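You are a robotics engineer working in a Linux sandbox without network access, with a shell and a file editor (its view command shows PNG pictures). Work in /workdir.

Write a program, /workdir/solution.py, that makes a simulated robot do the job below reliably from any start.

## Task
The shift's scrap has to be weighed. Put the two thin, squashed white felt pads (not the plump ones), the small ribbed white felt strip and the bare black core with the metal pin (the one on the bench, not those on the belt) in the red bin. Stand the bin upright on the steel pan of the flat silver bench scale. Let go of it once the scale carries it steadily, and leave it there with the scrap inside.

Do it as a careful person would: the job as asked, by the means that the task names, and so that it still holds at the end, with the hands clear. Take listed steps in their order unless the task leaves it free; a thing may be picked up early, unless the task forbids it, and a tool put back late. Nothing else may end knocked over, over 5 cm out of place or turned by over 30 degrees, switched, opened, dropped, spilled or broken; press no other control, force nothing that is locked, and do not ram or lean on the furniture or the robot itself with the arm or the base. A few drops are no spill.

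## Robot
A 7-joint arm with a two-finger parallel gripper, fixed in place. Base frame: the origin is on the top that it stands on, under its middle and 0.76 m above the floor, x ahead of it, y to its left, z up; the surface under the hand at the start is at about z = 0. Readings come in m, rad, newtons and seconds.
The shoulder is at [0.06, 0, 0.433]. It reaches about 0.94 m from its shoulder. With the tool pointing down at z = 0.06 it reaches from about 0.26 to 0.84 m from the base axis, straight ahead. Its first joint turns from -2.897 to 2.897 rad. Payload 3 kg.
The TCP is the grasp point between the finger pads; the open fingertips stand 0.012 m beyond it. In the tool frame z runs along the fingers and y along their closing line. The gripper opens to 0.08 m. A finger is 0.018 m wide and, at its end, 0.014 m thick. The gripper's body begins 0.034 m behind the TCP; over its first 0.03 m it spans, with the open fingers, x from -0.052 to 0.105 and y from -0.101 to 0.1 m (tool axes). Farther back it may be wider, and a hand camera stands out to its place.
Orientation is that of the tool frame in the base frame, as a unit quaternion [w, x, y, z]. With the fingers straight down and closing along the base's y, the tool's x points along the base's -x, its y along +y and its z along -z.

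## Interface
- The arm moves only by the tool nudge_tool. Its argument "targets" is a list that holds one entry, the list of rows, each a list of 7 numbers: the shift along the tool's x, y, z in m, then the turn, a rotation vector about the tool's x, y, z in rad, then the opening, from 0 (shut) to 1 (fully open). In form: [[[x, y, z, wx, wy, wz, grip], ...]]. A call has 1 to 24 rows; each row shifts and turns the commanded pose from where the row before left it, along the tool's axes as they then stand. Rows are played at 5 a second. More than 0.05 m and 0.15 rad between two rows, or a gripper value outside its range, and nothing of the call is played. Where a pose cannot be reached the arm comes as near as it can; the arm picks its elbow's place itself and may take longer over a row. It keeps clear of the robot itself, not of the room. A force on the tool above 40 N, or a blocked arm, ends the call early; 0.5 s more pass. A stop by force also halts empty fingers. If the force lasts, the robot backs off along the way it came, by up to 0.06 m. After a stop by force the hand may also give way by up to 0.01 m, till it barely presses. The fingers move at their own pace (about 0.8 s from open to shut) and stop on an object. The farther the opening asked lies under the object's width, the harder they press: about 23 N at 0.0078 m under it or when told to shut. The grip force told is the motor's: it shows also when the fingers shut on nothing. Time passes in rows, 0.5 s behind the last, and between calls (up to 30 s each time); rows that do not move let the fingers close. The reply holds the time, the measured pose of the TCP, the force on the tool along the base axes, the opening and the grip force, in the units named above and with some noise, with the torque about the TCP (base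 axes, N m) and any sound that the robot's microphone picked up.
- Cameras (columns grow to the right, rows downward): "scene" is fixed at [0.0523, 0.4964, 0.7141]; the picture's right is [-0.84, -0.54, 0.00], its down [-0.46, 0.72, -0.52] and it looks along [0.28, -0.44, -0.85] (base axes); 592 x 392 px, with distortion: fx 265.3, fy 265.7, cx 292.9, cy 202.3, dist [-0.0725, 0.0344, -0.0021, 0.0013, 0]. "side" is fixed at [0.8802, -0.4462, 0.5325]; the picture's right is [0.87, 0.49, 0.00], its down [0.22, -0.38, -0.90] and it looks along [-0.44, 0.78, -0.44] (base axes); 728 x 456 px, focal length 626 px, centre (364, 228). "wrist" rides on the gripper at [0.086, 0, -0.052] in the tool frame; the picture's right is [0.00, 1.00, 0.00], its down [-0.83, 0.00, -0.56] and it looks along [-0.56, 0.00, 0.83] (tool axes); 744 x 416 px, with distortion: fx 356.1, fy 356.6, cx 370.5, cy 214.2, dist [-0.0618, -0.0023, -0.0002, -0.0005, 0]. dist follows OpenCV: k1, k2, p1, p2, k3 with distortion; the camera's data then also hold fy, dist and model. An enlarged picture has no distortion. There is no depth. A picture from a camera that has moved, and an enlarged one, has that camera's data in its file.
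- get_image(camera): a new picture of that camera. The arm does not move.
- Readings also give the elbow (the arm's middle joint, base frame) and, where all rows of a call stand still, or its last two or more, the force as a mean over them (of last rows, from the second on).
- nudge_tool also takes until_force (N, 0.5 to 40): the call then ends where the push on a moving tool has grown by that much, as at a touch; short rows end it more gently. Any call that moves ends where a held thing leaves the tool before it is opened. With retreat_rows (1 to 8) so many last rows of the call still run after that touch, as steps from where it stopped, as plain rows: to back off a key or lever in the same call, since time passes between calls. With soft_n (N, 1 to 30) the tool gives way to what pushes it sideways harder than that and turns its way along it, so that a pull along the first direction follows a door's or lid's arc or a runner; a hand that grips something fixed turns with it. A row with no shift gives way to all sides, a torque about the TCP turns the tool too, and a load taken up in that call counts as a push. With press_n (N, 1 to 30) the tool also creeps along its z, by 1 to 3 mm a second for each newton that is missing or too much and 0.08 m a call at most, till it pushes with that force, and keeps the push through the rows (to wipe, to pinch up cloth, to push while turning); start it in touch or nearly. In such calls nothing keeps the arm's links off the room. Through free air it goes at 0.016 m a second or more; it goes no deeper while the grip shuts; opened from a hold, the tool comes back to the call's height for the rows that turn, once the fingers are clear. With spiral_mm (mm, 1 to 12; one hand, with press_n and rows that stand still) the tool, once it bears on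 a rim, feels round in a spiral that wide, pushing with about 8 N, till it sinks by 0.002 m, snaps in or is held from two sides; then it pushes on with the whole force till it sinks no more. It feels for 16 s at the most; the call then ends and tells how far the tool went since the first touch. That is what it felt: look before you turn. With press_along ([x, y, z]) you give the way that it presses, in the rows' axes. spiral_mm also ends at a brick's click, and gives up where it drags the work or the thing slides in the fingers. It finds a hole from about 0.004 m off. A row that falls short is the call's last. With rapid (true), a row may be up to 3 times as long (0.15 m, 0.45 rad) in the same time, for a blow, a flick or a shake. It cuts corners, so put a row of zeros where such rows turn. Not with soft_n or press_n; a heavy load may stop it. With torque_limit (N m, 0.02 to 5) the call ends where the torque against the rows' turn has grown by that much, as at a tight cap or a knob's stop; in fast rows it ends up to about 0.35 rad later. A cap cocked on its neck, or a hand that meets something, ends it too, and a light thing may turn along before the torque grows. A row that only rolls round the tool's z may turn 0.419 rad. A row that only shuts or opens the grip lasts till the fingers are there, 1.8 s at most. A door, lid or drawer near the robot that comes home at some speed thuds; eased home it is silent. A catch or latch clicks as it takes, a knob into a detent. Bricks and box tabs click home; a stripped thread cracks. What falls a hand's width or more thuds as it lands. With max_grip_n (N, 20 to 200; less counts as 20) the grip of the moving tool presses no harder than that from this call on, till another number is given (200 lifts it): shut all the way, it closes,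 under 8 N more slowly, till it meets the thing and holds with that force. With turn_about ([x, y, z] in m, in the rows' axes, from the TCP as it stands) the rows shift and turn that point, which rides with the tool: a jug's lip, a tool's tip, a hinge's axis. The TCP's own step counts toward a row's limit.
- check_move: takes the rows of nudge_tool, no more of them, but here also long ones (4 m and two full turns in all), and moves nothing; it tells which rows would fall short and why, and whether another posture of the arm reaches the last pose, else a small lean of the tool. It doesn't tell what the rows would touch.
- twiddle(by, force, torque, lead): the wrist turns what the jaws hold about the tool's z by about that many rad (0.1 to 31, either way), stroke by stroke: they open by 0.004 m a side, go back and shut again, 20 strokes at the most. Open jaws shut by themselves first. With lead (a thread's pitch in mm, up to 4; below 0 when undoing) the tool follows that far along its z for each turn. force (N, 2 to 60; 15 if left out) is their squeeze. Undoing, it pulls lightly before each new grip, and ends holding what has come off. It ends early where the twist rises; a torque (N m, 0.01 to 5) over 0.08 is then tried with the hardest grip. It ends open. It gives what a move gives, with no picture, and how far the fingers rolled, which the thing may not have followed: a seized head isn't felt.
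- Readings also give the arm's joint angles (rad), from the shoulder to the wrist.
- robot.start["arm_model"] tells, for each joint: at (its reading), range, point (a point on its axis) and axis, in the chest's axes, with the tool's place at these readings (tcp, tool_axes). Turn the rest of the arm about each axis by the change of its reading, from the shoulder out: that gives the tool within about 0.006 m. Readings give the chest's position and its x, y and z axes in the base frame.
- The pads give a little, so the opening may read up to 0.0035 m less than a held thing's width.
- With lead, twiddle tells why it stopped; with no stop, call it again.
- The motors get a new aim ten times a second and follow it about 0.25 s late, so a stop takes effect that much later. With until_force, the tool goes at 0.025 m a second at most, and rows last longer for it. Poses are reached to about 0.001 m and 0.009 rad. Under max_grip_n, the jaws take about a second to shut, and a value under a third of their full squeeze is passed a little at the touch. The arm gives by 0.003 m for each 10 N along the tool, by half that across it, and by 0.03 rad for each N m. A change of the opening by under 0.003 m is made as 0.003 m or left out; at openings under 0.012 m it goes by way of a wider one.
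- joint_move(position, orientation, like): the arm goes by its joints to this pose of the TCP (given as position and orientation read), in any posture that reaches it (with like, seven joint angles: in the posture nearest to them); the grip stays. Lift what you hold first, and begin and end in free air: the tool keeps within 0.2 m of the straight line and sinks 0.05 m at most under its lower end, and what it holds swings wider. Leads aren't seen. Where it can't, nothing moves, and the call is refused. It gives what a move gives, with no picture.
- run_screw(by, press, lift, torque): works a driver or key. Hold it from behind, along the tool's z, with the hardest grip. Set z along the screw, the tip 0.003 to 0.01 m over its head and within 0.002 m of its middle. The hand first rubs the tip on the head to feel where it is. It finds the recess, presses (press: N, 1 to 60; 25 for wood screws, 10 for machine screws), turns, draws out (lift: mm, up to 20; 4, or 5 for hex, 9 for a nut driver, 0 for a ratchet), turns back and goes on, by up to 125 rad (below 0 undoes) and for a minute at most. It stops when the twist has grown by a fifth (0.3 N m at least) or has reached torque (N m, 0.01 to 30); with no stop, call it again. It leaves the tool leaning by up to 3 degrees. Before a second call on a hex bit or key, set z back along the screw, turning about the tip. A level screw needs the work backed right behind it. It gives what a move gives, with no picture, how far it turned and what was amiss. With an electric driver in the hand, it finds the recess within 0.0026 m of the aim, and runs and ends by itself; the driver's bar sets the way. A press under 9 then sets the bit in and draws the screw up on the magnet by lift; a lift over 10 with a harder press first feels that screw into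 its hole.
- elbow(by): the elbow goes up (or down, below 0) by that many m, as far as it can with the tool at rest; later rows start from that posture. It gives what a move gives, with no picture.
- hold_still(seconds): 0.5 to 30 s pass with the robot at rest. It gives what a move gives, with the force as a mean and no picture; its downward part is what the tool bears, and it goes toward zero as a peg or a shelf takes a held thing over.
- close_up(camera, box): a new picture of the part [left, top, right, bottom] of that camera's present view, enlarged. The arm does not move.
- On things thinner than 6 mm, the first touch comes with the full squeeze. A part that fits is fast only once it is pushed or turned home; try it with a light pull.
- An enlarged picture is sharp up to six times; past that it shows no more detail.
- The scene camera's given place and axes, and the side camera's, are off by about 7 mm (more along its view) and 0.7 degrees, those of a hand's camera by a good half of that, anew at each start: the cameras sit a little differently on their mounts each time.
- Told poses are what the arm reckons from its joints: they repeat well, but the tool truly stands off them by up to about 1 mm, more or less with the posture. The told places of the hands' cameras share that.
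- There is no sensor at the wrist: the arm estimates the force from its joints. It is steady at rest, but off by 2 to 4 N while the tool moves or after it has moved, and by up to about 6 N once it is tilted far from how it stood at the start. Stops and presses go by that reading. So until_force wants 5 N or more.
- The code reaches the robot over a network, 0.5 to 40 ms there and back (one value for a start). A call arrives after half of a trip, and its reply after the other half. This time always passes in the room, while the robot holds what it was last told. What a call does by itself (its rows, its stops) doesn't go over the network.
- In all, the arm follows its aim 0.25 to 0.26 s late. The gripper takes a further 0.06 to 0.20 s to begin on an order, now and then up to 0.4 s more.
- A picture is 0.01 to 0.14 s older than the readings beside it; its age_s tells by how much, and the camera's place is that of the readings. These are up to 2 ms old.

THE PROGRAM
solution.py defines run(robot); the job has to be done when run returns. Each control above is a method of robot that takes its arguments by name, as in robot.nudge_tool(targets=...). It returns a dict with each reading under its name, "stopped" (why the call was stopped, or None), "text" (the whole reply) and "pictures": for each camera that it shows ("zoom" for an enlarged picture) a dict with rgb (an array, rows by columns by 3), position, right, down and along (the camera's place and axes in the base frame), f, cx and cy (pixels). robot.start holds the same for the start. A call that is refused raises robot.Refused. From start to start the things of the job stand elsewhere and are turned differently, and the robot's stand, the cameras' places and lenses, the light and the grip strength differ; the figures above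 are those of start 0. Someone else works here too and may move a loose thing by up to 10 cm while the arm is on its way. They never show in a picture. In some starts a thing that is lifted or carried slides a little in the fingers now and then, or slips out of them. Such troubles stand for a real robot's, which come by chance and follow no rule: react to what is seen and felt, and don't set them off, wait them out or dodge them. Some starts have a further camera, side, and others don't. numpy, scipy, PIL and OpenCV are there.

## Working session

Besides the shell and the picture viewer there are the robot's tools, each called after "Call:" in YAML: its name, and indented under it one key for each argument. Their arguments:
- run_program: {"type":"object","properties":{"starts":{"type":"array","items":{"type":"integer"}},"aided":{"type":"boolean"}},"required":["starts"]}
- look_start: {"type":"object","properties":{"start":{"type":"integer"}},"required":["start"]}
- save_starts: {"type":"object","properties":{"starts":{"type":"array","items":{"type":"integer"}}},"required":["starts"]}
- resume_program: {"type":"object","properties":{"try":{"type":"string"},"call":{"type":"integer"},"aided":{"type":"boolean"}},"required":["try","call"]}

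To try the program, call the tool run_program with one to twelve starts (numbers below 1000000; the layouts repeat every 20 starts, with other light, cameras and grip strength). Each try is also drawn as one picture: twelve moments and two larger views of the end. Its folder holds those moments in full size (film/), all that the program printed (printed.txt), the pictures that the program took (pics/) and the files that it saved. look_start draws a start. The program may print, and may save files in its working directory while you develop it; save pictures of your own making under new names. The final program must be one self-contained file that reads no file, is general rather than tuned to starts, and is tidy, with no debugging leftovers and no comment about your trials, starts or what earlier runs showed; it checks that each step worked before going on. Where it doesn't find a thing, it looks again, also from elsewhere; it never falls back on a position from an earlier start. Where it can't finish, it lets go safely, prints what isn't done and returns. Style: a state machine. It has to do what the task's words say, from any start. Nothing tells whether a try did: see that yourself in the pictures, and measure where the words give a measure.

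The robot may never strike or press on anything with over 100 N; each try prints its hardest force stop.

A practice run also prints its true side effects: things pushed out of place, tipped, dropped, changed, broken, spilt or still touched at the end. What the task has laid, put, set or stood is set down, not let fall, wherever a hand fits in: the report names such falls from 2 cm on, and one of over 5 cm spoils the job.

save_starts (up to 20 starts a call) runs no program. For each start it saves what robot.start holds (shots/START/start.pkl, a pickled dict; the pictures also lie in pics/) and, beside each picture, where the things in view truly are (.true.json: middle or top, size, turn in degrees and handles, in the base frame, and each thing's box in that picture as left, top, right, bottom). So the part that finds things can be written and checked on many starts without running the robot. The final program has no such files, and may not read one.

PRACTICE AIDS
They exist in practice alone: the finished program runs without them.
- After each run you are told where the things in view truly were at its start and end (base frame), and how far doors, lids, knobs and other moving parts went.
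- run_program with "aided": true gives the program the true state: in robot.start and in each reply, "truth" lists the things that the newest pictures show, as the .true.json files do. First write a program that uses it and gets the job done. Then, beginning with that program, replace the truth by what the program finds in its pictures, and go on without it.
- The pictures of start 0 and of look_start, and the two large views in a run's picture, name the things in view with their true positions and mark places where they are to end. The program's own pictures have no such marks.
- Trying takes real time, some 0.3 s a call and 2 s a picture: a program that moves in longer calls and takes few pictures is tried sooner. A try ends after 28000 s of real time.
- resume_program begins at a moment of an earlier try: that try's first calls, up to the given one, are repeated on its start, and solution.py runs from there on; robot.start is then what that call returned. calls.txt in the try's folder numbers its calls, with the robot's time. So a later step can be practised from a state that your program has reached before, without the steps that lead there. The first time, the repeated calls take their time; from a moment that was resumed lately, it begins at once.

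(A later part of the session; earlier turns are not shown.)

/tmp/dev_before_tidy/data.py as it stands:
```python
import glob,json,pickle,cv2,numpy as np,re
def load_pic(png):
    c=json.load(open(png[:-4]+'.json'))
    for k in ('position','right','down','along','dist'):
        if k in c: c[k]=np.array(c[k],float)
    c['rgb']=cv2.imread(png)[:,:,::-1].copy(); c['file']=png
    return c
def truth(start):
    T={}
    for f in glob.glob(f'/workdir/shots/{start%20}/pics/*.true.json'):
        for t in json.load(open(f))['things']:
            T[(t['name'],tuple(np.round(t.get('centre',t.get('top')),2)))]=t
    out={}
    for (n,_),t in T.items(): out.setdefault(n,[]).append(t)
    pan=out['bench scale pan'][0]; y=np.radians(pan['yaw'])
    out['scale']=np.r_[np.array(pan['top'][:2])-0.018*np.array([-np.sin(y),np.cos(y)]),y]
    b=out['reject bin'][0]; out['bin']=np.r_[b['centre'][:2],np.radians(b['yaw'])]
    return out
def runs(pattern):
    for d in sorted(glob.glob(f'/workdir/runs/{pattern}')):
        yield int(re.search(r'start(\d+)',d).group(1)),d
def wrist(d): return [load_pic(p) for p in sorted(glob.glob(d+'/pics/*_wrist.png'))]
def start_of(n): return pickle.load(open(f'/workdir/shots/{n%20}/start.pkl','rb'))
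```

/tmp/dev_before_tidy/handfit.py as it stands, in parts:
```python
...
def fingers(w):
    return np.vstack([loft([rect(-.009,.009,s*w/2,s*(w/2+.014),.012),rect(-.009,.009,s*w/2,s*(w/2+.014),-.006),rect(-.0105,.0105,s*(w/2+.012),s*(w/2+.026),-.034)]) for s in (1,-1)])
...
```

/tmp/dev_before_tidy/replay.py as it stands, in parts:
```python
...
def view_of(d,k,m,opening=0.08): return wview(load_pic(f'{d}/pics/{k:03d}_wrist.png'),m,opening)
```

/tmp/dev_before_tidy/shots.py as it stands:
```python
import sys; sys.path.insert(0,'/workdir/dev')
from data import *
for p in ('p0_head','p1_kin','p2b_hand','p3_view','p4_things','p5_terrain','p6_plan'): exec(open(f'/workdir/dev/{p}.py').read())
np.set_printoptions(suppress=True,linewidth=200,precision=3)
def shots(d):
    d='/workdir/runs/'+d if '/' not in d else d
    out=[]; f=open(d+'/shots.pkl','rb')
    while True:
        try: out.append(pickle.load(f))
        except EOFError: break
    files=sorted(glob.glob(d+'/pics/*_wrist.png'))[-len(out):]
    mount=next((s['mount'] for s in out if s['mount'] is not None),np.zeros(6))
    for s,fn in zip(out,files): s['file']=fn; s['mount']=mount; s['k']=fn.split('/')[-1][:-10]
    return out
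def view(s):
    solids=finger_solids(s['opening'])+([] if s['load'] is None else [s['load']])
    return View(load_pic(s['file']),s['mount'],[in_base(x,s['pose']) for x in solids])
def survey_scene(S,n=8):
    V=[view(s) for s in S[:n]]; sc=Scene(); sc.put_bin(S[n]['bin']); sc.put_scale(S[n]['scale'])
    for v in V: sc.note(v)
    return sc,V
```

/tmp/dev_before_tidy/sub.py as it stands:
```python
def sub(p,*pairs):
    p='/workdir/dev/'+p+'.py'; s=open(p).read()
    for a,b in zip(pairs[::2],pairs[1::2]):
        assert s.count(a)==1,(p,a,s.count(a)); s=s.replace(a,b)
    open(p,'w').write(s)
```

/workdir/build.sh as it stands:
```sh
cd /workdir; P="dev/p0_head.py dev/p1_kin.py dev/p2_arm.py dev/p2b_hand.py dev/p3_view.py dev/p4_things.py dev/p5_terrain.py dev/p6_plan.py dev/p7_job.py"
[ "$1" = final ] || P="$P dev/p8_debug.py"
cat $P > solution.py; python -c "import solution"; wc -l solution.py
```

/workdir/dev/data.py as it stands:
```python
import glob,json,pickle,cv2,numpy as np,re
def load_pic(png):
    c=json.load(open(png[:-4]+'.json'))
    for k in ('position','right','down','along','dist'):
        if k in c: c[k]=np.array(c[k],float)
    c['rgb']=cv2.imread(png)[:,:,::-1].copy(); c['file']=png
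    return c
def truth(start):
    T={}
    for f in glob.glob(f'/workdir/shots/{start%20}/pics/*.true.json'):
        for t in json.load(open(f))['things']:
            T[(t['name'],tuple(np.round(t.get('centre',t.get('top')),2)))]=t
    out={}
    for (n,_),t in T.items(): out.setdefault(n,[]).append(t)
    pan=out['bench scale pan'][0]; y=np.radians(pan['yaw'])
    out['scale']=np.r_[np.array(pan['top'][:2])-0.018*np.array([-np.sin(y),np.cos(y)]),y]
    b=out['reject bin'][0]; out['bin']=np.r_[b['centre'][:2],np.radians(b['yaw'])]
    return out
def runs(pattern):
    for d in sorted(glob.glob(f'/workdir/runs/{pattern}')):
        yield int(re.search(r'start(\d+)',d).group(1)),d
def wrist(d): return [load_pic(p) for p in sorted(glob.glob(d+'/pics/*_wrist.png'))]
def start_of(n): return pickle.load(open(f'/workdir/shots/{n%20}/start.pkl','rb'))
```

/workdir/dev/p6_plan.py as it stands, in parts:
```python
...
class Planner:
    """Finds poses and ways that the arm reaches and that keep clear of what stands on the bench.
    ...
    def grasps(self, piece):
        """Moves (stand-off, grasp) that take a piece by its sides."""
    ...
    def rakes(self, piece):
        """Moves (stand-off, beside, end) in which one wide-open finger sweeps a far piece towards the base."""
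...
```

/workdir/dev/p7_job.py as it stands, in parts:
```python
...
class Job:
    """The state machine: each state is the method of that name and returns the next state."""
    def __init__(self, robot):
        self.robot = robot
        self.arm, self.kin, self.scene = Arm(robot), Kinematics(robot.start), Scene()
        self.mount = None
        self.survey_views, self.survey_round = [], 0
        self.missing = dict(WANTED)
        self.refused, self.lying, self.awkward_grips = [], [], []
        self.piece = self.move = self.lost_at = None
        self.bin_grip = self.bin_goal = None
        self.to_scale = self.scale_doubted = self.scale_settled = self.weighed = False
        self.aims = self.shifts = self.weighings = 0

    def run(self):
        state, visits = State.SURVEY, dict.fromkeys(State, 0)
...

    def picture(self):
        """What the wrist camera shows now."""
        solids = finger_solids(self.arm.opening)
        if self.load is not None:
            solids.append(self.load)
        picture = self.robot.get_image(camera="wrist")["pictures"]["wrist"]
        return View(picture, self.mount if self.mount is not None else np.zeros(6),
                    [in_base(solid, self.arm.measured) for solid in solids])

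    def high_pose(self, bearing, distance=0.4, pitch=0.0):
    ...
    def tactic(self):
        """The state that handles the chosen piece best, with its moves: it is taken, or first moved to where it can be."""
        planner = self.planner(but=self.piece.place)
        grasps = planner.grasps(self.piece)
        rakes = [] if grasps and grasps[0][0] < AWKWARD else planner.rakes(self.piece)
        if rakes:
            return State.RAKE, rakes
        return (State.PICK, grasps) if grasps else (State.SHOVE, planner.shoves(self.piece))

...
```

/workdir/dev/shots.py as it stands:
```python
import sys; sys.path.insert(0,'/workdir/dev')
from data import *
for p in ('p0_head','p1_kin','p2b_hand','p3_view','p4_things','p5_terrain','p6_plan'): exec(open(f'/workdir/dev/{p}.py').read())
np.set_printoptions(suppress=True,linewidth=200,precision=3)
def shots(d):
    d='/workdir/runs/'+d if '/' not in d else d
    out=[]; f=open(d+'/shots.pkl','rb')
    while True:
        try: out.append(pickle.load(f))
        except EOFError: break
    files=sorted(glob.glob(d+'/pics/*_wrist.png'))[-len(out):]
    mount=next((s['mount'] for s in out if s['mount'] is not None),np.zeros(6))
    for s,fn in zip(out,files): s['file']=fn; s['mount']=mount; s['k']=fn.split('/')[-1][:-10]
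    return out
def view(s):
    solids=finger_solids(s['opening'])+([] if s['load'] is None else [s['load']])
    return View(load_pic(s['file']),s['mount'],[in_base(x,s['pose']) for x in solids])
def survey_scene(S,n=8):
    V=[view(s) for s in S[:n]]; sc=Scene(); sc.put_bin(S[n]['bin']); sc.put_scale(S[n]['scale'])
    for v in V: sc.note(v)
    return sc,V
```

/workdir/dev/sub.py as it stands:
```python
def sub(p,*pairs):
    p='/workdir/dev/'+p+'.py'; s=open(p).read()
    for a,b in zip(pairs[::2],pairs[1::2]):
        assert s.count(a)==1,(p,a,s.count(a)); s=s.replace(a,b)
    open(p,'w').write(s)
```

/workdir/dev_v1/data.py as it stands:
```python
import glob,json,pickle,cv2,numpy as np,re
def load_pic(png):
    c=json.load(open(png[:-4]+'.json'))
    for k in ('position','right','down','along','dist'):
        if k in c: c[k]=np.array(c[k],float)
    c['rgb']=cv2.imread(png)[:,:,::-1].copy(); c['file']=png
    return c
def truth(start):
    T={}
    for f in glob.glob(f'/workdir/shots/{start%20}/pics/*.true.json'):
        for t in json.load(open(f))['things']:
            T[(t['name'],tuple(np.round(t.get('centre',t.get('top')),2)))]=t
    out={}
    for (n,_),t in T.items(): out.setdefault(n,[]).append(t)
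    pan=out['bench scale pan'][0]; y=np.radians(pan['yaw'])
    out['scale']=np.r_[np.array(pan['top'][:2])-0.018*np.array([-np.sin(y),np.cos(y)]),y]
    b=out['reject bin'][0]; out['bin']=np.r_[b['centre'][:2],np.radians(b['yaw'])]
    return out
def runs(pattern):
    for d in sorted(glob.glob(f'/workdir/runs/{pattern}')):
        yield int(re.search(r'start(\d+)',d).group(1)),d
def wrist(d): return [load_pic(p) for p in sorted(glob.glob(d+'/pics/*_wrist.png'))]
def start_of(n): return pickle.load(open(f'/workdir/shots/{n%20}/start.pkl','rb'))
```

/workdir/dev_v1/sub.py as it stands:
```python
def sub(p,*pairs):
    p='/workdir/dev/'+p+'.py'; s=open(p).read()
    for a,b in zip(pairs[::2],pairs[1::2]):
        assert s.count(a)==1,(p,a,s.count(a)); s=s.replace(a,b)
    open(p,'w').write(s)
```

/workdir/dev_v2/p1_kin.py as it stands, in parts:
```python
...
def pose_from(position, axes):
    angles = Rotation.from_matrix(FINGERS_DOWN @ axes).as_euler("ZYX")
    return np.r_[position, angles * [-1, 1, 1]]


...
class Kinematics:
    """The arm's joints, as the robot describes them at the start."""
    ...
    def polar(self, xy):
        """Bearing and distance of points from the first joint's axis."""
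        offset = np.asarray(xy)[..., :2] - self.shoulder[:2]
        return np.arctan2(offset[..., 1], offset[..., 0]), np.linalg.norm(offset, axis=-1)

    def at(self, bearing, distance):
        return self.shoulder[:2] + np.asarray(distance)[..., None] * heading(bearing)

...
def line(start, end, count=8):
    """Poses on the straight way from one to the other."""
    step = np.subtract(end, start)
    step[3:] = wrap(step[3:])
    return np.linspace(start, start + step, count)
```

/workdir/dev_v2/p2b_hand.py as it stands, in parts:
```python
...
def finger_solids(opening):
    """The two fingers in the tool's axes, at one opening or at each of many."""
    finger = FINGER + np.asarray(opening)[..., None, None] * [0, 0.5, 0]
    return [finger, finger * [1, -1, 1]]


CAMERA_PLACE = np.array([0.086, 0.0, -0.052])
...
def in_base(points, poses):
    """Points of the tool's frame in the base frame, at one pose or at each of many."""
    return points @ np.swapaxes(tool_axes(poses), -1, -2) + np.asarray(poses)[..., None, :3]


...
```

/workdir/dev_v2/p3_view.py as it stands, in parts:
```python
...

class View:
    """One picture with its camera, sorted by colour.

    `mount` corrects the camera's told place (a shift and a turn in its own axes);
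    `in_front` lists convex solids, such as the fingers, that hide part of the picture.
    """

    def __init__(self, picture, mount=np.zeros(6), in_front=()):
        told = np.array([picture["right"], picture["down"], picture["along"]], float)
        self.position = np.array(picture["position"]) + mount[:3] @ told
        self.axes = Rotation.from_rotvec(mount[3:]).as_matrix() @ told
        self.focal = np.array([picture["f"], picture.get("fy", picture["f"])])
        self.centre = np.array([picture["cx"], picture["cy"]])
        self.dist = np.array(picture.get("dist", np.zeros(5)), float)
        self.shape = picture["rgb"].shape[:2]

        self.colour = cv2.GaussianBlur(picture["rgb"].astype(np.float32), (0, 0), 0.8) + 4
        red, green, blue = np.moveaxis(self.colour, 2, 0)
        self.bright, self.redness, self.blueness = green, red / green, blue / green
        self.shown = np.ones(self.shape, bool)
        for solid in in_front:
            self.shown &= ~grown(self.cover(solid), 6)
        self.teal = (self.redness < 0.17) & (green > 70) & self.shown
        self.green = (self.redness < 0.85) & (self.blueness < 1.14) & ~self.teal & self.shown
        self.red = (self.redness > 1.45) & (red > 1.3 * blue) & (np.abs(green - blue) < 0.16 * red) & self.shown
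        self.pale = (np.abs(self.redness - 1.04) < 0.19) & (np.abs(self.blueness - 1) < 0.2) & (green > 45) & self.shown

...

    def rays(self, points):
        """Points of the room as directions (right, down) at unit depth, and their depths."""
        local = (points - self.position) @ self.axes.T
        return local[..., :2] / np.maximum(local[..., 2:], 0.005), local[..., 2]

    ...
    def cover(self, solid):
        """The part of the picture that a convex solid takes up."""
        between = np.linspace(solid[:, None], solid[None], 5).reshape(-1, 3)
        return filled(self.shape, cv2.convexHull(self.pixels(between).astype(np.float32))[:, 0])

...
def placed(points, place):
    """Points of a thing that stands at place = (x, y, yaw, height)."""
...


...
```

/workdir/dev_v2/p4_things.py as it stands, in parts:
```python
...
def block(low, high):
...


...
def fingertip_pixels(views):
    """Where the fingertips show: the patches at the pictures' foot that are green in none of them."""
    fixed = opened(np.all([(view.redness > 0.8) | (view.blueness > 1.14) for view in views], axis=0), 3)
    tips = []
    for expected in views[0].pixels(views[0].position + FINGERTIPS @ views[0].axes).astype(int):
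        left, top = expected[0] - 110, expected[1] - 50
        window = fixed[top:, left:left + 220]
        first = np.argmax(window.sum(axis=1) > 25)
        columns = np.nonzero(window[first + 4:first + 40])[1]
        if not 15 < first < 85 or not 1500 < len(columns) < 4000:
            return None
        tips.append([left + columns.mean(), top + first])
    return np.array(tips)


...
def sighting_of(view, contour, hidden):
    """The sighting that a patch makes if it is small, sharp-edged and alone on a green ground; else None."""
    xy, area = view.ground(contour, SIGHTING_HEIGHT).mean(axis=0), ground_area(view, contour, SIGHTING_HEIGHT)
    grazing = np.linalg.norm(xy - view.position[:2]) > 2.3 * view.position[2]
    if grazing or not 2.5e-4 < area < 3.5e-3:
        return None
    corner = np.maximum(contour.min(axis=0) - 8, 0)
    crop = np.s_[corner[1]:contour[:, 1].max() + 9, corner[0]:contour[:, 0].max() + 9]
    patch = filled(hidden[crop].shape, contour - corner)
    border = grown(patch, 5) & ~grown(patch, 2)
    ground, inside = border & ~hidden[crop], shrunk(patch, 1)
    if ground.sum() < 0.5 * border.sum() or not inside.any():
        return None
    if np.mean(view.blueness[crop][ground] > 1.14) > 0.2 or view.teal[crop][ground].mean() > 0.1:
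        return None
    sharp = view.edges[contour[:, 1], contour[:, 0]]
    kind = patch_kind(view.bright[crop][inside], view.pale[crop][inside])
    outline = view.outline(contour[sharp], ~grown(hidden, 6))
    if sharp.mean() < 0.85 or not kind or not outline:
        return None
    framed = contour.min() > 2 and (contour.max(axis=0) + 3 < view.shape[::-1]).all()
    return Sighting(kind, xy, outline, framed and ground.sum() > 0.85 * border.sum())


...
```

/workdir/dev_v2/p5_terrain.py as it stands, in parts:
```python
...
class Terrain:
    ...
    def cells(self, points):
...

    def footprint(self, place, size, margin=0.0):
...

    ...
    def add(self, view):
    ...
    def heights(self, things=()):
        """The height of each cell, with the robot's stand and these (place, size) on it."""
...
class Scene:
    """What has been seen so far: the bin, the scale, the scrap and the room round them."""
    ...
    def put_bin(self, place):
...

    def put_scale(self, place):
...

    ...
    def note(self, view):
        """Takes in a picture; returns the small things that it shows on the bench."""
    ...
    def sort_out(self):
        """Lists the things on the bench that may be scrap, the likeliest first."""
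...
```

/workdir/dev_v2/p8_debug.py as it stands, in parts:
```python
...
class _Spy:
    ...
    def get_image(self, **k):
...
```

View /tmp/m.png

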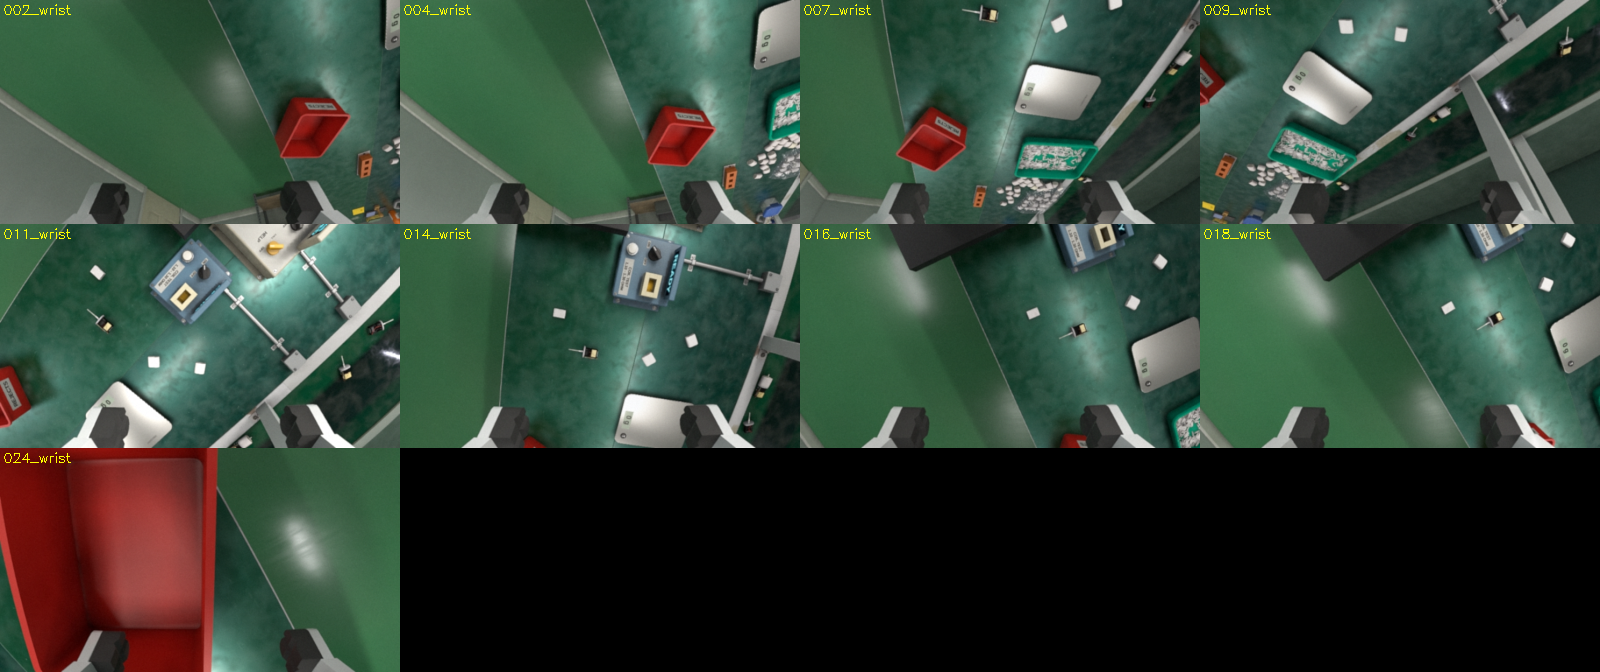

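```bash
cd /workdir; cat > dev/cast2.py <<'E'
import sys,os; sys.path.insert(0,'/workdir/dev')
from shots import *
seen=set(); H={k:np.zeros((100,100)) for k in ('b','t','bn','tn')}; out=[]
for n,d in runs('0[0-3]*'):
    if not os.path.exists(d+'/shots.pkl') or n in seen: continue
    try: S=shots(d)
    except Exception as e: continue
    if len(S)<9: continue
    seen.add(n); T=truth(n); sc=np.r_[T['scale'],0]; casts=[]; B=[];TT=[]
    for i,s in enumerate(S[:8]+S[8::4]):
        v=view(s); hid=~v.shown
        m=hid&(np.abs(v.redness-1.04)<0.19)&(v.bright>70)&(v.bright<235)
        c=(np.median(v.redness[m]),np.median(v.blueness[m]),m.sum()); casts.append(c)
        if i>=8: continue
        for key,blk,L in (('b',block([-0.36,-0.35,0],[-0.12,0.1,0]),B),('t',block([-0.52,-0.2,0.045],[-0.44,-0.11,0.045]),TT)):
            m=v.cover(placed(blk,sc))&v.shown&(v.redness<0.85)&(v.bright>25)
            L.append(np.c_[v.redness[m],v.blueness[m],v.blueness[m]/c[1],v.bright[m]])
            for kk,g in ((key,1),(key+'n',c[1])):
                h=np.histogram2d(v.redness[m],v.blueness[m]/g,bins=100,range=[[0,1],[0.6,1.6]])[0]; H[kk]+=h
    C=np.array(casts); B=np.vstack(B); TT=np.vstack(TT)
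    if len(TT): print(n,'cast',np.median(C[:,:2],0),'spread',np.percentile(C[:,1],[0,10,90,100])-np.median(C[:,1]),'minpix',C[:,2].min(),'bench',np.percentile(B[:,2],[50,99,99.9]),'tester',np.percentile(TT[:,2],[10,25,50,75]))
ims=[]
for a,b in (('b','t'),('bn','tn')):
    f=lambda h:(np.log1p(h)/np.log1p(h.max())*255)
    im=cv2.resize(np.dstack([f(H[b]),f(H[a]),f(H[b])]).astype(np.uint8),None,fx=6,fy=6,interpolation=cv2.INTER_NEAREST)
    for k in range(10):
        cv2.line(im,(k*60,0),(k*60,600),(90,90,90)); cv2.line(im,(0,k*60),(600,k*60),(90,90,90))
        cv2.putText(im,f'b{0.6+k/10:.1f}',(k*60+2,12),0,.4,(255,255,255)); cv2.putText(im,f'r{k/10:.1f}',(2,k*60+24),0,.4,(255,255,255))
    ims.append(im)
cv2.imwrite('/tmp/m.png',np.hstack(ims))
E
time python dev/cast2.py
```

```text
46 cast [0.986 0.967] spread [-0.005 -0.004  0.006  0.007] minpix 3535.0 bench [0.905 1.146 1.164] tester [0.862 0.907 0.969 1.141]
47 cast [0.919 1.048] spread [-0.012 -0.011  0.004  0.026] minpix 7231.0 bench [0.902 1.174 1.195] tester [0.892 0.907 1.131 1.145]
58 cast [0.979 1.006] spread [-0.009 -0.005  0.013  0.018] minpix 8098.0 bench [0.927 1.178 1.212] tester [1.12  1.132 1.144 1.153]
59 cast [0.974 1.022] spread [-0.028 -0.018  0.011  0.014] minpix 5754.0 bench [0.933 1.191 1.22 ] tester [1.13  1.133 1.137 1.141]
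41 cast [nan nan] spread [nan nan nan nan] minpix 0.0 bench [0.926 1.198 1.224] tester [0.943 1.088 1.115 1.135]
42 cast [0.919 1.029] spread [-0.024 -0.007  0.006  0.008] minpix 5522.0 bench [0.925 1.198 1.217] tester [1.049 1.091 1.12  1.134]
43 cast [0.961 1.013] spread [-0.032 -0.004  0.007  0.01 ] minpix 9033.0 bench [0.925 1.197 1.21 ] tester [0.853 1.023 1.121 1.138]
44 cast [0.971 0.975] spread [-0.015 -0.013  0.013  0.017] minpix 2658.0 bench [0.909 1.194 1.222] tester [1.098 1.115 1.125 1.136]
45 cast [nan nan] spread [nan nan nan nan] minpix 0.0 bench [0.914 1.21  1.232] tester [0.85  1.011 1.132 1.141]
48 cast [0.982 0.998] spread [-0.082 -0.017  0.007  0.008] minpix 4644.0 bench [0.931 1.196 1.222] tester [0.89  1.126 1.141 1.15 ]
78 cast [1.003 0.975] spread [-0.012 -0.011  0.006  0.012] minpix 4408.0 bench [0.931 1.186 1.212] tester [0.957 1.101 1.145 1.147]
69 cast [nan nan] spread [nan nan nan nan] minpix 0.0 bench [0.927 1.215 1.247] tester [1.094 1.108 1.122 1.134]
70 cast [0.955 1.008] spread [-0.034 -0.019  0.011  0.012] minpix 4420.0 bench [0.932 1.196 1.223] tester [1.028 1.126 1.139 1.154]
71 cast [0.992 1.004] spread [-0.019 -0.01   0.006  0.008] minpix 10646.0 bench [0.924 1.209 1.228] tester [0.847 0.939 1.139 1.147]
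72 cast [0.957 1.005] spread [-0.02  -0.016  0.01   0.018] minpix 5082.0 bench [0.918 1.188 1.217] tester [1.09  1.105 1.121 1.134]
73 cast [0.944 0.989] spread [-0.016 -0.012  0.008  0.012] minpix 11599.0 bench [0.917 1.195 1.214] tester [0.858 1.047 1.113 1.134]
74 cast [nan nan] spread [nan nan nan nan] minpix 0.0 bench [0.917 1.196 1.222] tester [0.867 1.08  1.114 1.13 ]
75 cast [nan nan] spread [nan nan nan nan] minpix 0.0 bench [0.933 1.189 1.207] tester [1.056 1.091 1.108 1.131]
76 cast [nan nan] spread [nan nan nan nan] minpix 0.0 bench [0.93  1.201 1.223] tester [1.07  1.092 1.11  1.126]
77 cast [0.921 1.027] spread [-0.015 -0.011  0.006  0.013] minpix 7541.0 bench [0.921 1.195 1.221] tester [1.083 1.105 1.119 1.139]
80 cast [0.938 0.982] spread [-0.005 -0.005  0.01   0.014] minpix 10047.0 bench [0.921 1.19  1.207] tester [1.076 1.089 1.104 1.12 ]
66 cast [0.977 1.009] spread [-0.038 -0.03   0.017  0.029] minpix 3019.0 bench [0.894 1.161 1.198] tester [0.861 0.903 0.954 1.138]
67 cast [0.976 1.007] spread [-0.019 -0.017  0.008  0.016] minpix 1485.0 bench [0.896 1.158 1.176] tester [0.892 0.902 1.136 1.147]
95 cast [0.975 1.021] spread [-0.031 -0.022  0.018  0.033] minpix 600.0 bench [0.917 1.214 1.247] tester [0.867 1.086 1.113 1.128]
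100 cast [1.005 0.974] spread [-0.045 -0.029  0.002  0.009] minpix 5199.0 bench [0.923 1.188 1.212] tester [1.127 1.132 1.134 1.142]
101 cast [0.939 1.015] spread [-0.035 -0.014  0.012  0.025] minpix 4247.0 bench [0.926 1.212 1.229] tester [1.04  1.103 1.117 1.127]
102 cast [0.961 0.966] spread [-0.033 -0.017  0.008  0.015] minpix 5892.0 bench [0.924 1.194 1.211] tester [0.872 1.111 1.128 1.146]
103 cast [0.887 1.084] spread [-0.012 -0.01   0.007  0.012] minpix 6139.0 bench [0.926 1.208 1.227] tester [0.904 1.049 1.088 1.119]
106 cast [0.935 1.012] spread [-0.005 -0.003  0.01   0.017] minpix 10397.0 bench [0.91  1.148 1.174] tester [0.877 0.938 1.091 1.133]
107 cast [0.96  0.998] spread [-0.017 -0.014  0.004  0.006] minpix 7012.0 bench [0.898 1.162 1.18 ] tester [0.878 0.899 1.136 1.15 ]
108 cast [0.962 0.978] spread [-0.021 -0.014  0.012  0.013] minpix 1797.0 bench [0.923 1.202 1.22 ] tester [1.128 1.134 1.146 1.158]
118 cast [0.968 0.999] spread [-0.043 -0.02   0.013  0.021] minpix 4921.0 bench [0.928 1.197 1.237] tester [1.124 1.132 1.138 1.142]
137 cast [0.963 0.976] spread [-0.017 -0.011  0.009  0.019] minpix 6315.0 bench [0.914 1.193 1.224] tester [1.102 1.116 1.127 1.144]
139 cast [0.962 0.995] spread [-0.02  -0.016  0.008  0.012] minpix 7290.0 bench [0.934 1.184 1.212] tester [1.107 1.12  1.129 1.134]
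159 cast [0.994 1.019] spread [-0.011 -0.01   0.007  0.014] minpix 7853.0 bench [0.936 1.182 1.201] tester [1.115 1.122 1.134 1.143]
160 cast [0.97  1.012] spread [-0.02  -0.007  0.009  0.01 ] minpix 10429.0 bench [0.922 1.187 1.206] tester [1.107 1.12  1.131 1.137]
161 cast [nan nan] spread [nan nan nan nan] minpix 0.0 bench [0.932 1.208 1.242] tester [0.971 1.123 1.144 1.154]
162 cast [0.975 1.009] spread [-0.028 -0.011  0.007  0.011] minpix 2190.0 bench [0.918 1.201 1.22 ] tester [0.876 1.117 1.133 1.15 ]
163 cast [0.951 0.993] spread [-0.013 -0.004  0.015  0.02 ] minpix 10271.0 bench [0.919 1.2   1.222] tester [0.857 1.077 1.12  1.137]
166 cast [0.993 0.976] spread [-0.015 -0.011  0.004  0.005] minpix 4763.0 bench [0.896 1.143 1.169] tester [0.876 0.911 0.956 1.149]
167 cast [1.001 0.99 ] spread [-0.035 -0.02   0.005  0.018] minpix 6470.0 bench [0.891 1.172 1.202] tester [0.873 0.887 1.127 1.149]
173 cast [0.96 1.01] spread [-0.029 -0.013  0.005  0.01 ] minpix 3748.0 bench [0.925 1.194 1.217] tester [0.883 1.113 1.133 1.143]
174 cast [0.961 1.002] spread [-0.03  -0.024  0.004  0.011] minpix 8097.0 bench [0.926 1.196 1.212] tester [0.862 1.103 1.126 1.142]
178 cast [0.948 1.035] spread [-0.033 -0.021  0.02   0.025] minpix 8860.0 bench [0.932 1.219 1.244] tester [1.115 1.128 1.138 1.147]
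179 cast [0.951 0.966] spread [-0.014 -0.011  0.02   0.024] minpix 10569.0 bench [0.92  1.179 1.211] tester [1.106 1.115 1.124 1.135]
numpy/_core/fromnumeric.py:3860: RuntimeWarning: Mean of empty slice.
  return _methods._mean(a, axis=axis, dtype=dtype,
numpy/_core/_methods.py:144: RuntimeWarning: invalid value encountered in divide
  ret = ret.dtype.type(ret / rcount)

real	0m24.140s
user	0m23.274s
sys	0m0.617s
```

View /tmp/m.png

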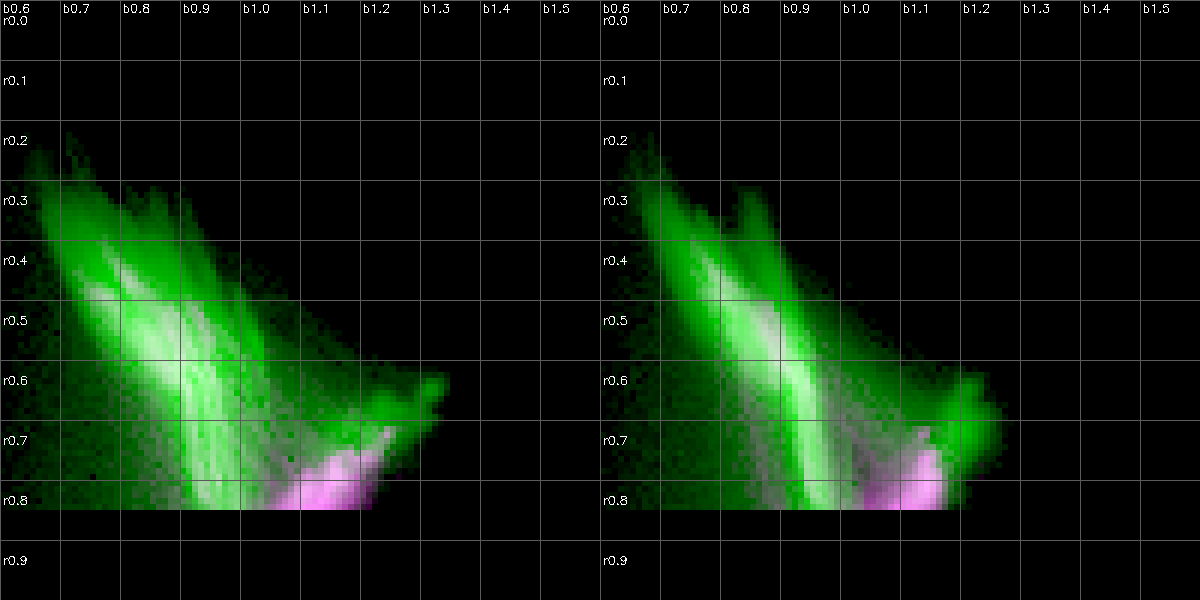

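```bash
cd /workdir; python - <<'E'
import sys; sys.path.insert(0,'/workdir/dev')
from sub import sub
sub('p3_view', '''class View:
    """One picture with its camera, sorted by colour.

    `mount` corrects the camera's told place (a shift and a turn in its own axes);
    `in_front` lists convex solids, such as the fingers, that hide part of the picture.
    """

    def __init__(self, picture, mount=np.zeros(6), in_front=()):
''', '''class View:
    """One picture with its camera, sorted by colour.

    `mount` corrects the camera's told place (a shift and a turn in its own axes) and `cast` its blue cast;
    `in_front` lists convex solids, such as the fingers, that hide part of the picture.
    """

    def __init__(self, picture, mount=np.zeros(6), cast=1.0, in_front=()):
''',
'''blue / green
''', '''blue / green / cast
''',
'''        self.green = (self.redness < 0.85) & (self.blueness < 1.14) & ~self.teal & self.shown
''', '''        self.blue = self.blueness > 1.06
        self.green = (self.redness < 0.85) & ~self.blue & ~self.teal & self.shown
''',
'''    def rays(self, points):
''', '''    def finger_cast(self):
        """How blue the white of the fingers comes out."""
        white = ~self.shown & (np.abs(self.redness - 1) < 0.15) & (np.abs(self.bright - 140) < 95)
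        return float(np.median(self.blueness[white])) if white.any() else 1.0

    def rays(self, points):
''')
sub('p4_things', '(view.redness > 0.8) | (view.blueness > 1.14) for', '(view.redness > 0.8) | view.blue for',
 'if np.mean(view.blueness[crop][ground] > 1.14) > 0.2 or', 'if view.blue[crop][ground].mean() > 0.2 or')
sub('p7_job', '''        self.mount = None
''', '''        self.mount, self.cast = None, 1.0
        self.cast = self.view_of(robot.start).finger_cast()
''',
'''    def picture(self):
        """What the wrist camera shows now."""
        solids = finger_solids(self.arm.opening)
        if self.load is not None:
            solids.append(self.load)
        picture = self.robot.get_image(camera="wrist")["pictures"]["wrist"]
        return View(picture, self.mount if self.mount is not None else np.zeros(6),
                    [in_base(solid, self.arm.measured) for solid in solids])
''', '''    def fingers(self):
        """The fingers, and the piece in them, as solids in the base frame."""
        solids = finger_solids(self.arm.opening) + ([] if self.load is None else [self.load])
        return [in_base(solid, self.arm.measured) for solid in solids]

    def picture(self):
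        """What the wrist camera shows now."""
        picture = self.robot.get_image(camera="wrist")["pictures"]["wrist"]
        return View(picture, self.mount if self.mount is not None else np.zeros(6), self.cast, self.fingers())
''',
'''        self.mount, self.cast = None, 1.0
        self.cast = self.view_of(robot.start).finger_cast()
''', '''        self.mount = None
''',
'''        self.aims = self.shifts = self.weighings = 0
''', '''        self.aims = self.shifts = self.weighings = 0
        self.cast = View(robot.start["pictures"]["wrist"], in_front=self.fingers()).finger_cast()
''',
'''        """The state that handles the chosen piece best, with its moves: it is taken, or first moved to where it can be."""
''','''        """The state that takes the chosen piece, or that first moves it to where it can be taken; and its moves."""
''')
E
sh build.sh; ls runs/037_start166/pics | head -8; cat dev/data.py | head -40
```

```text
1906 solution.py
000_scene.json
000_scene.png
000_side.json
000_side.png
000_wrist.json
000_wrist.png
002_wrist.json
002_wrist.png
import glob,json,pickle,cv2,numpy as np,re
def load_pic(png):
    c=json.load(open(png[:-4]+'.json'))
    for k in ('position','right','down','along','dist'):
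        if k in c: c[k]=np.array(c[k],float)
    c['rgb']=cv2.imread(png)[:,:,::-1].copy(); c['file']=png
    return c
def truth(start):
    T={}
    for f in glob.glob(f'/workdir/shots/{start%20}/pics/*.true.json'):
        for t in json.load(open(f))['things']:
            T[(t['name'],tuple(np.round(t.get('centre',t.get('top')),2)))]=t
    out={}
    for (n,_),t in T.items(): out.setdefault(n,[]).append(t)
    pan=out['bench scale pan'][0]; y=np.radians(pan['yaw'])
    out['scale']=np.r_[np.array(pan['top'][:2])-0.018*np.array([-np.sin(y),np.cos(y)]),y]
    b=out['reject bin'][0]; out['bin']=np.r_[b['centre'][:2],np.radians(b['yaw'])]
    return out
def runs(pattern):
    for d in sorted(glob.glob(f'/workdir/runs/{pattern}')):
        yield int(re.search(r'start(\d+)',d).group(1)),d
def wrist(d): return [load_pic(p) for p in sorted(glob.glob(d+'/pics/*_wrist.png'))]
def start_of(n): return pickle.load(open(f'/workdir/shots/{n%20}/start.pkl','rb'))
```

```bash
cd /workdir; python - <<'E'
import sys; sys.path.insert(0,'/workdir/dev')
from sub import sub
sub('shots', '''    for s,fn in zip(out,files): s['file']=fn;''', '''    p=load_pic(d+'/pics/000_wrist.png'); ax=np.array([p['right'],p['down'],p['along']]).T@np.array([[0,1,0],[-0.827,0,-0.562],[-0.562,0,0.827]])
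    pose=pose_from(p['position']-ax@CAMERA_PLACE,ax); cast=View(p,in_front=[in_base(x,pose) for x in finger_solids(0.08)]).finger_cast()
    for s,fn in zip(out,files): s['cast']=cast; s['file']=fn;''', "s['mount'],[in_base", "s['mount'],s['cast'],[in_base")
E
cat > dev/cast3.py <<'E'
import sys,os; sys.path.insert(0,'/workdir/dev')
from shots import *
seen=set()
def old(s):
    v=view(dict(s,cast=1.0)); v.blue=v.blueness>1.14; v.green=(v.redness<0.85)&~v.blue&~v.teal&v.shown; return v
ims=[]
for n,d in runs('0[0-3]*'):
    if not os.path.exists(d+'/shots.pkl') or n in seen: continue
    try: S=shots(d)
    except Exception as e: continue
    if len(S)<9 or S[8]['bin'] is None: continue
    seen.add(n); T=truth(n); scp=np.r_[T['scale'],0]; row=[]
    cs=[view(dict(s,cast=1.0)).finger_cast() for s in S[:8]]
    for f in (old,view):
        sc=Scene(); sc.put_bin(S[8]['bin']); sc.put_scale(S[8]['scale'])
        for s in S[:8]: sc.note(f(s))
        sc.sort_out(); ns=len(sc.sighted); P=len(sc.pieces)
        for s in S[8::2]: sc.terrain.add(f(s))
        h=sc.terrain.heights(); box=sc.terrain.footprint(np.r_[placed(np.array([-0.44,-0.155,0]),scp)[:2],scp[2],0],np.array([0.11,0.1]))
        free=sc.terrain.footprint(np.r_[placed(np.array([-0.22,-0.12,0]),scp)[:2],scp[2],0],np.array([0.2,0.36]))
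        row.append(f'sight {ns:2d} pcs {P} tester0 {np.mean(h[box]<0.04):.2f} free {np.mean(h[free]==0):.3f}')
        if n in (166,167,103,179): draw_=cv2.applyColorMap((np.clip(h/0.2,0,1)*255).astype(np.uint8),cv2.COLORMAP_BONE); i,j=sc.terrain.cells(placed(np.array([-0.3,-0.12,0]),scp)); ims.append(cv2.resize(draw_[i-45:i+45,j-45:j+45],None,fx=4,fy=4,interpolation=0))
    print(n,f"{S[0]['cast']:.3f} {S[0]['cast']-np.median(cs):+.3f}",' | '.join(row))
cv2.imwrite('/tmp/m.png',np.vstack([np.hstack(ims[0::2]),np.hstack(ims[1::2])]))
E
time python dev/cast3.py
```

```text
Shell command timed out.
Tool interaction exceeded 880.0 seconds.
```

View /tmp/m.png

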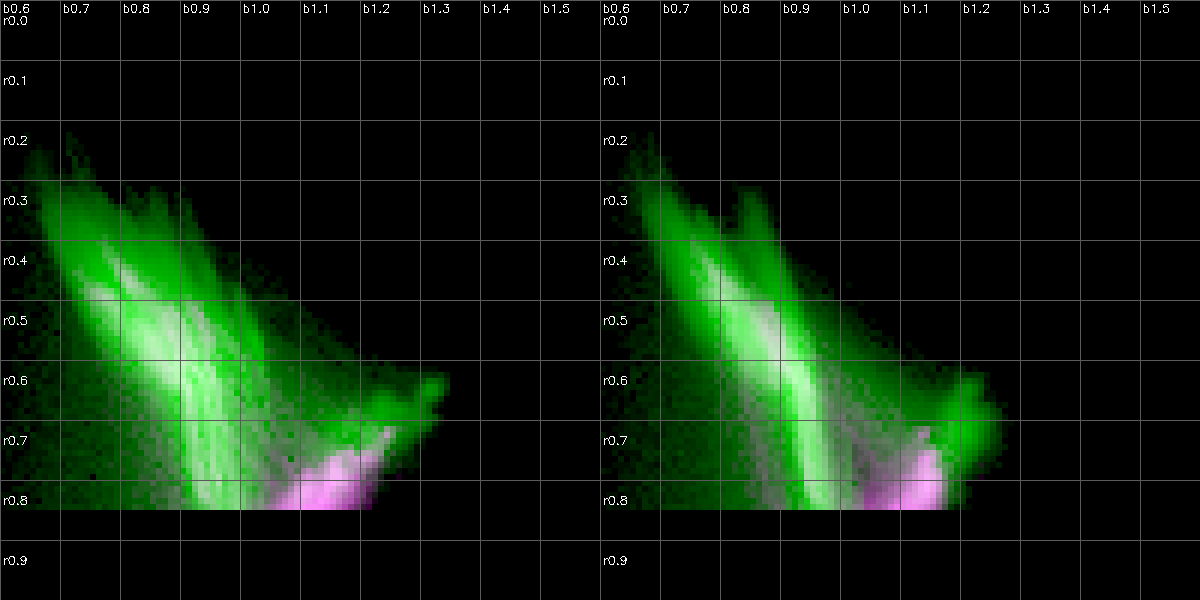

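```bash

```

```text
(no output)
```

```bash
cd /workdir; pkill -f cast3.py; grep -n cast dev/shots.py | cut -c1-150; sed -i "s/for n,d in runs('0\[0-3\]\*'):/for n,d in [r for r in runs('0[0-3]*') if r[0] in map(int,sys.argv[1:])]:/" dev/cast3.py; OMP_NUM_THREADS=1 OPENBLAS_NUM_THREADS=1 timeout 400 python -u dev/cast3.py 166 167 103 179 47 46 178 95
```

```text
14:    pose=pose_from(p['position']-ax@CAMERA_PLACE,ax); cast=View(p,in_front=[in_base(x,pose) for x in finger_solids(0.08)]).finger_cast()
15:    for s,fn in zip(out,files): s['cast']=cast; s['file']=fn; s['mount']=mount; s['k']=fn.split('/')[-1][:-10]
19:    return View(load_pic(s['file']),s['mount'],s['cast'],[in_base(x,s['pose']) for x in solids])
46 0.954 -0.007 sight 54 pcs 4 tester0 0.98 free 1.000 | sight 44 pcs 4 tester0 0.07 free 1.000
47 1.064 +0.017 sight 58 pcs 4 tester0 0.15 free 1.000 | sight 58 pcs 4 tester0 0.14 free 1.000
95 1.022 -0.002 sight 40 pcs 4 tester0 0.14 free 1.000 | sight 39 pcs 4 tester0 0.02 free 1.000
103 1.089 +0.001 sight 39 pcs 4 tester0 0.05 free 1.000 | sight 39 pcs 4 tester0 0.07 free 1.000
166 0.964 -0.003 sight 54 pcs 4 tester0 0.99 free 1.000 | sight 43 pcs 4 tester0 0.08 free 1.000
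167 0.979 -0.008 sight 43 pcs 4 tester0 0.54 free 1.000 | sight 40 pcs 4 tester0 0.05 free 1.000
178 1.027 -0.013 sight 61 pcs 4 tester0 0.01 free 1.000 | sight 53 pcs 4 tester0 0.01 free 1.000
179 0.977 +0.006 sight 58 pcs 4 tester0 0.97 free 1.000 | sight 55 pcs 4 tester0 0.04 free 1.000
```

View /tmp/m.png

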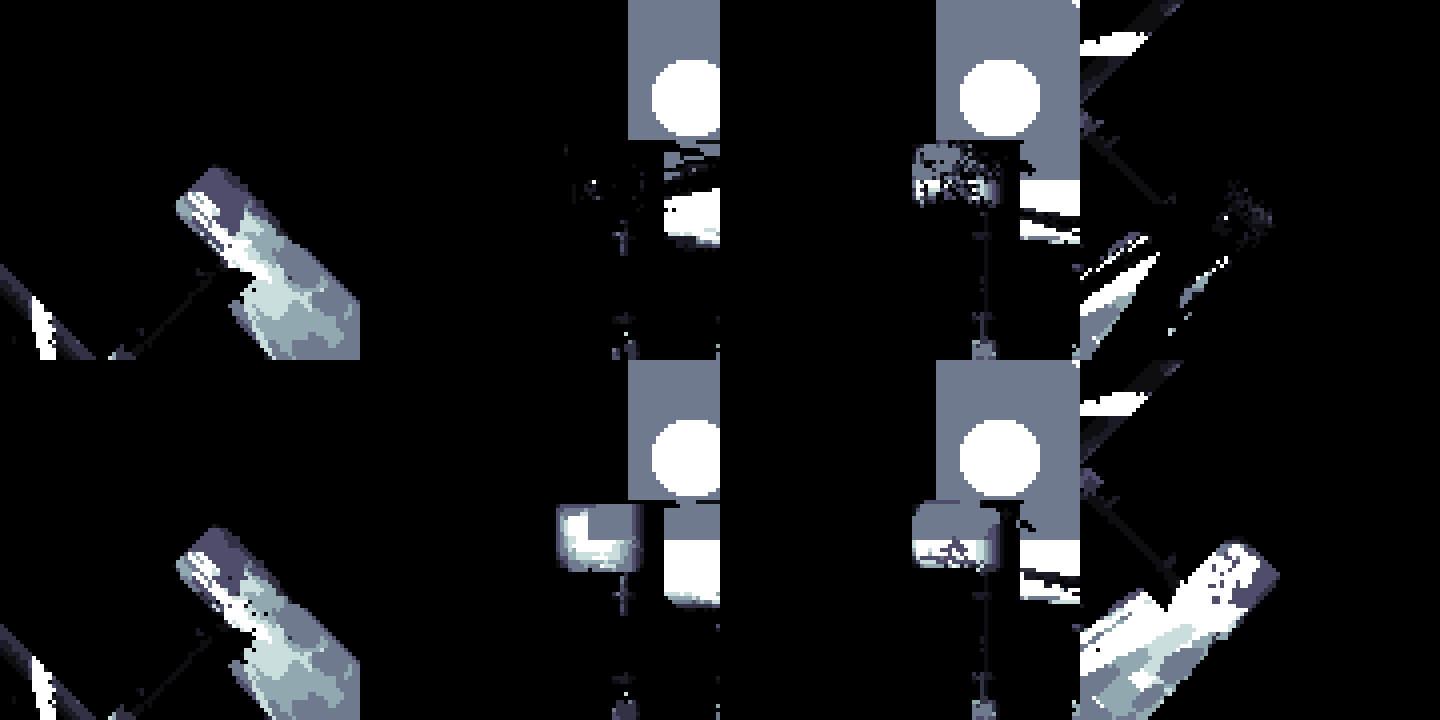

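```bash
cd /workdir
cat > dev/survey_check.py <<'E'
import sys,os; sys.path.insert(0,'/workdir/dev')
from shots import *
seen=set()
for n,d in runs('0[0-9]*'):
    if not os.path.exists(d+'/shots.pkl') or n in seen: continue
    try: S=shots(d)
    except Exception as e: continue
    if len(S)<9 or S[8]['bin'] is None: continue
    seen.add(n); T=truth(n); sc,V=survey_scene(S); sc.sort_out(); kin=Kinematics(start_of(n))
    want=[t['centre'][:2] for k in ('crushed pad','ribbed felt strip','core with a torn wire') for t in T[k]]
    off=[min(np.linalg.norm(p.place[:2]-w) for w in want) for p in sc.pieces]
    now=np.r_[kin.at(kin.polar(sc.bin)[0],0.4),0.4,0,0,0]; g=[]
    for p in sc.pieces[:4]:
        P=Planner(kin,sc,now,but=p.place); a=P.grasps(p); g.append(f'{a[0][0]:.2f}' if a else 'rake' if P.rakes(p) else 'NONE')
    print(n,len(sc.pieces),np.round(off,3),g,'tips' if fingertip_pixels(V) is not None else 'NOTIPS')
E
OMP_NUM_THREADS=1 OPENBLAS_NUM_THREADS=1 nohup python -u dev/survey_check.py > /tmp/survey_check.txt 2>&1 &
```

```text
(no output)
```

Call:
run_program:
  starts: [162]

```text
start 162: the program ran to its end; ended at 198 s after 147 calls; force stops 0; side effects: none; picture: runs/038_start162/film.png
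truly, at the start (base frame, m): crushed pad middle [0.675, 0.337, 0.006], turned -10.0 degrees; reject bin middle [0.162, 0.418, 0.043], turned 144.0 degrees; crushed pad middle [0.547, 0.359, 0.006], turned -2.0 degrees; ribbed felt strip middle [0.417, 0.601, 0.005], turned -135.0 degrees; core with a torn wire middle [0.41, 0.481, 0.009], turned -135.0 degrees; bench scale pan top [0.472, 0.164, 0.018], turned -135.0 degrees
truly, at the end (base frame, m): crushed pad middle [0.524, 0.156, 0.027], turned 107.0 degrees; reject bin middle [0.471, 0.165, 0.061], turned 135.0 degrees; crushed pad middle [0.465, 0.215, 0.027], turned -18.0 degrees; ribbed felt strip middle [0.434, 0.13, 0.026], turned -66.0 degrees; core with a torn wire middle [0.454, 0.117, 0.031], turned -132.0 degrees; bench scale pan top [0.472, 0.164, 0.018], turned -135.0 degrees; bench scale middle [0.46, 0.177, 0.009], turned -135.0 degrees; bench scale tare button middle [0.36, 0.199, 0.019], slid to -0.0 (shut 0.0, open 0.002); wick sleeve middle [0.33, 0.015, 0.005], turned -133.0 degrees; wick sleeve middle [0.355, -0.007, 0.005], turned -131.0 degrees; wick sleeve middle [0.327, 0.012, 0.005], turned -133.0 degrees; wick sleeve middle [0.371, -0.02, 0.005], turned -132.0 degrees; wick sleeve middle [0.322, 0.006, 0.009], turned -155.0 degrees; wick sleeve middle [0.3, 0.027, 0.009], turned -74.0 degrees; wick sleeve middle [0.346, -0.014, 0.009], turned -57.0 degrees; wick sleeve middle [0.303, 0.023, 0.008], turned -72.0 degrees
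truly, parts that move: bench scale tare button slides from 0 (shut) to 2 (open) mm: -0 at the start, -0 to -0 on the way, -0 at the end; test key slides from 0 (shut) to 5 (open) mm: -0 at the start, -0 to -0 on the way, -0 at the end; tester power switch turns from 0 (shut) to 90 (open) degrees: 90 at the start, 90 to 90 on the way, 90 at the end; emergency stop slides from 0 (shut) to 9 (open) mm: -0 at the start, -0 to -0 on the way, -0 at the end; call lamp switch turns from 0 (shut) to 90 (open) degrees: 0 at the start, 0 to 0 on the way, 0 at the end; bench lamp switch turns from 0 (shut) to 90 (open) degrees: 90 at the start, 90 to 90 on the way, 90 at the end
```

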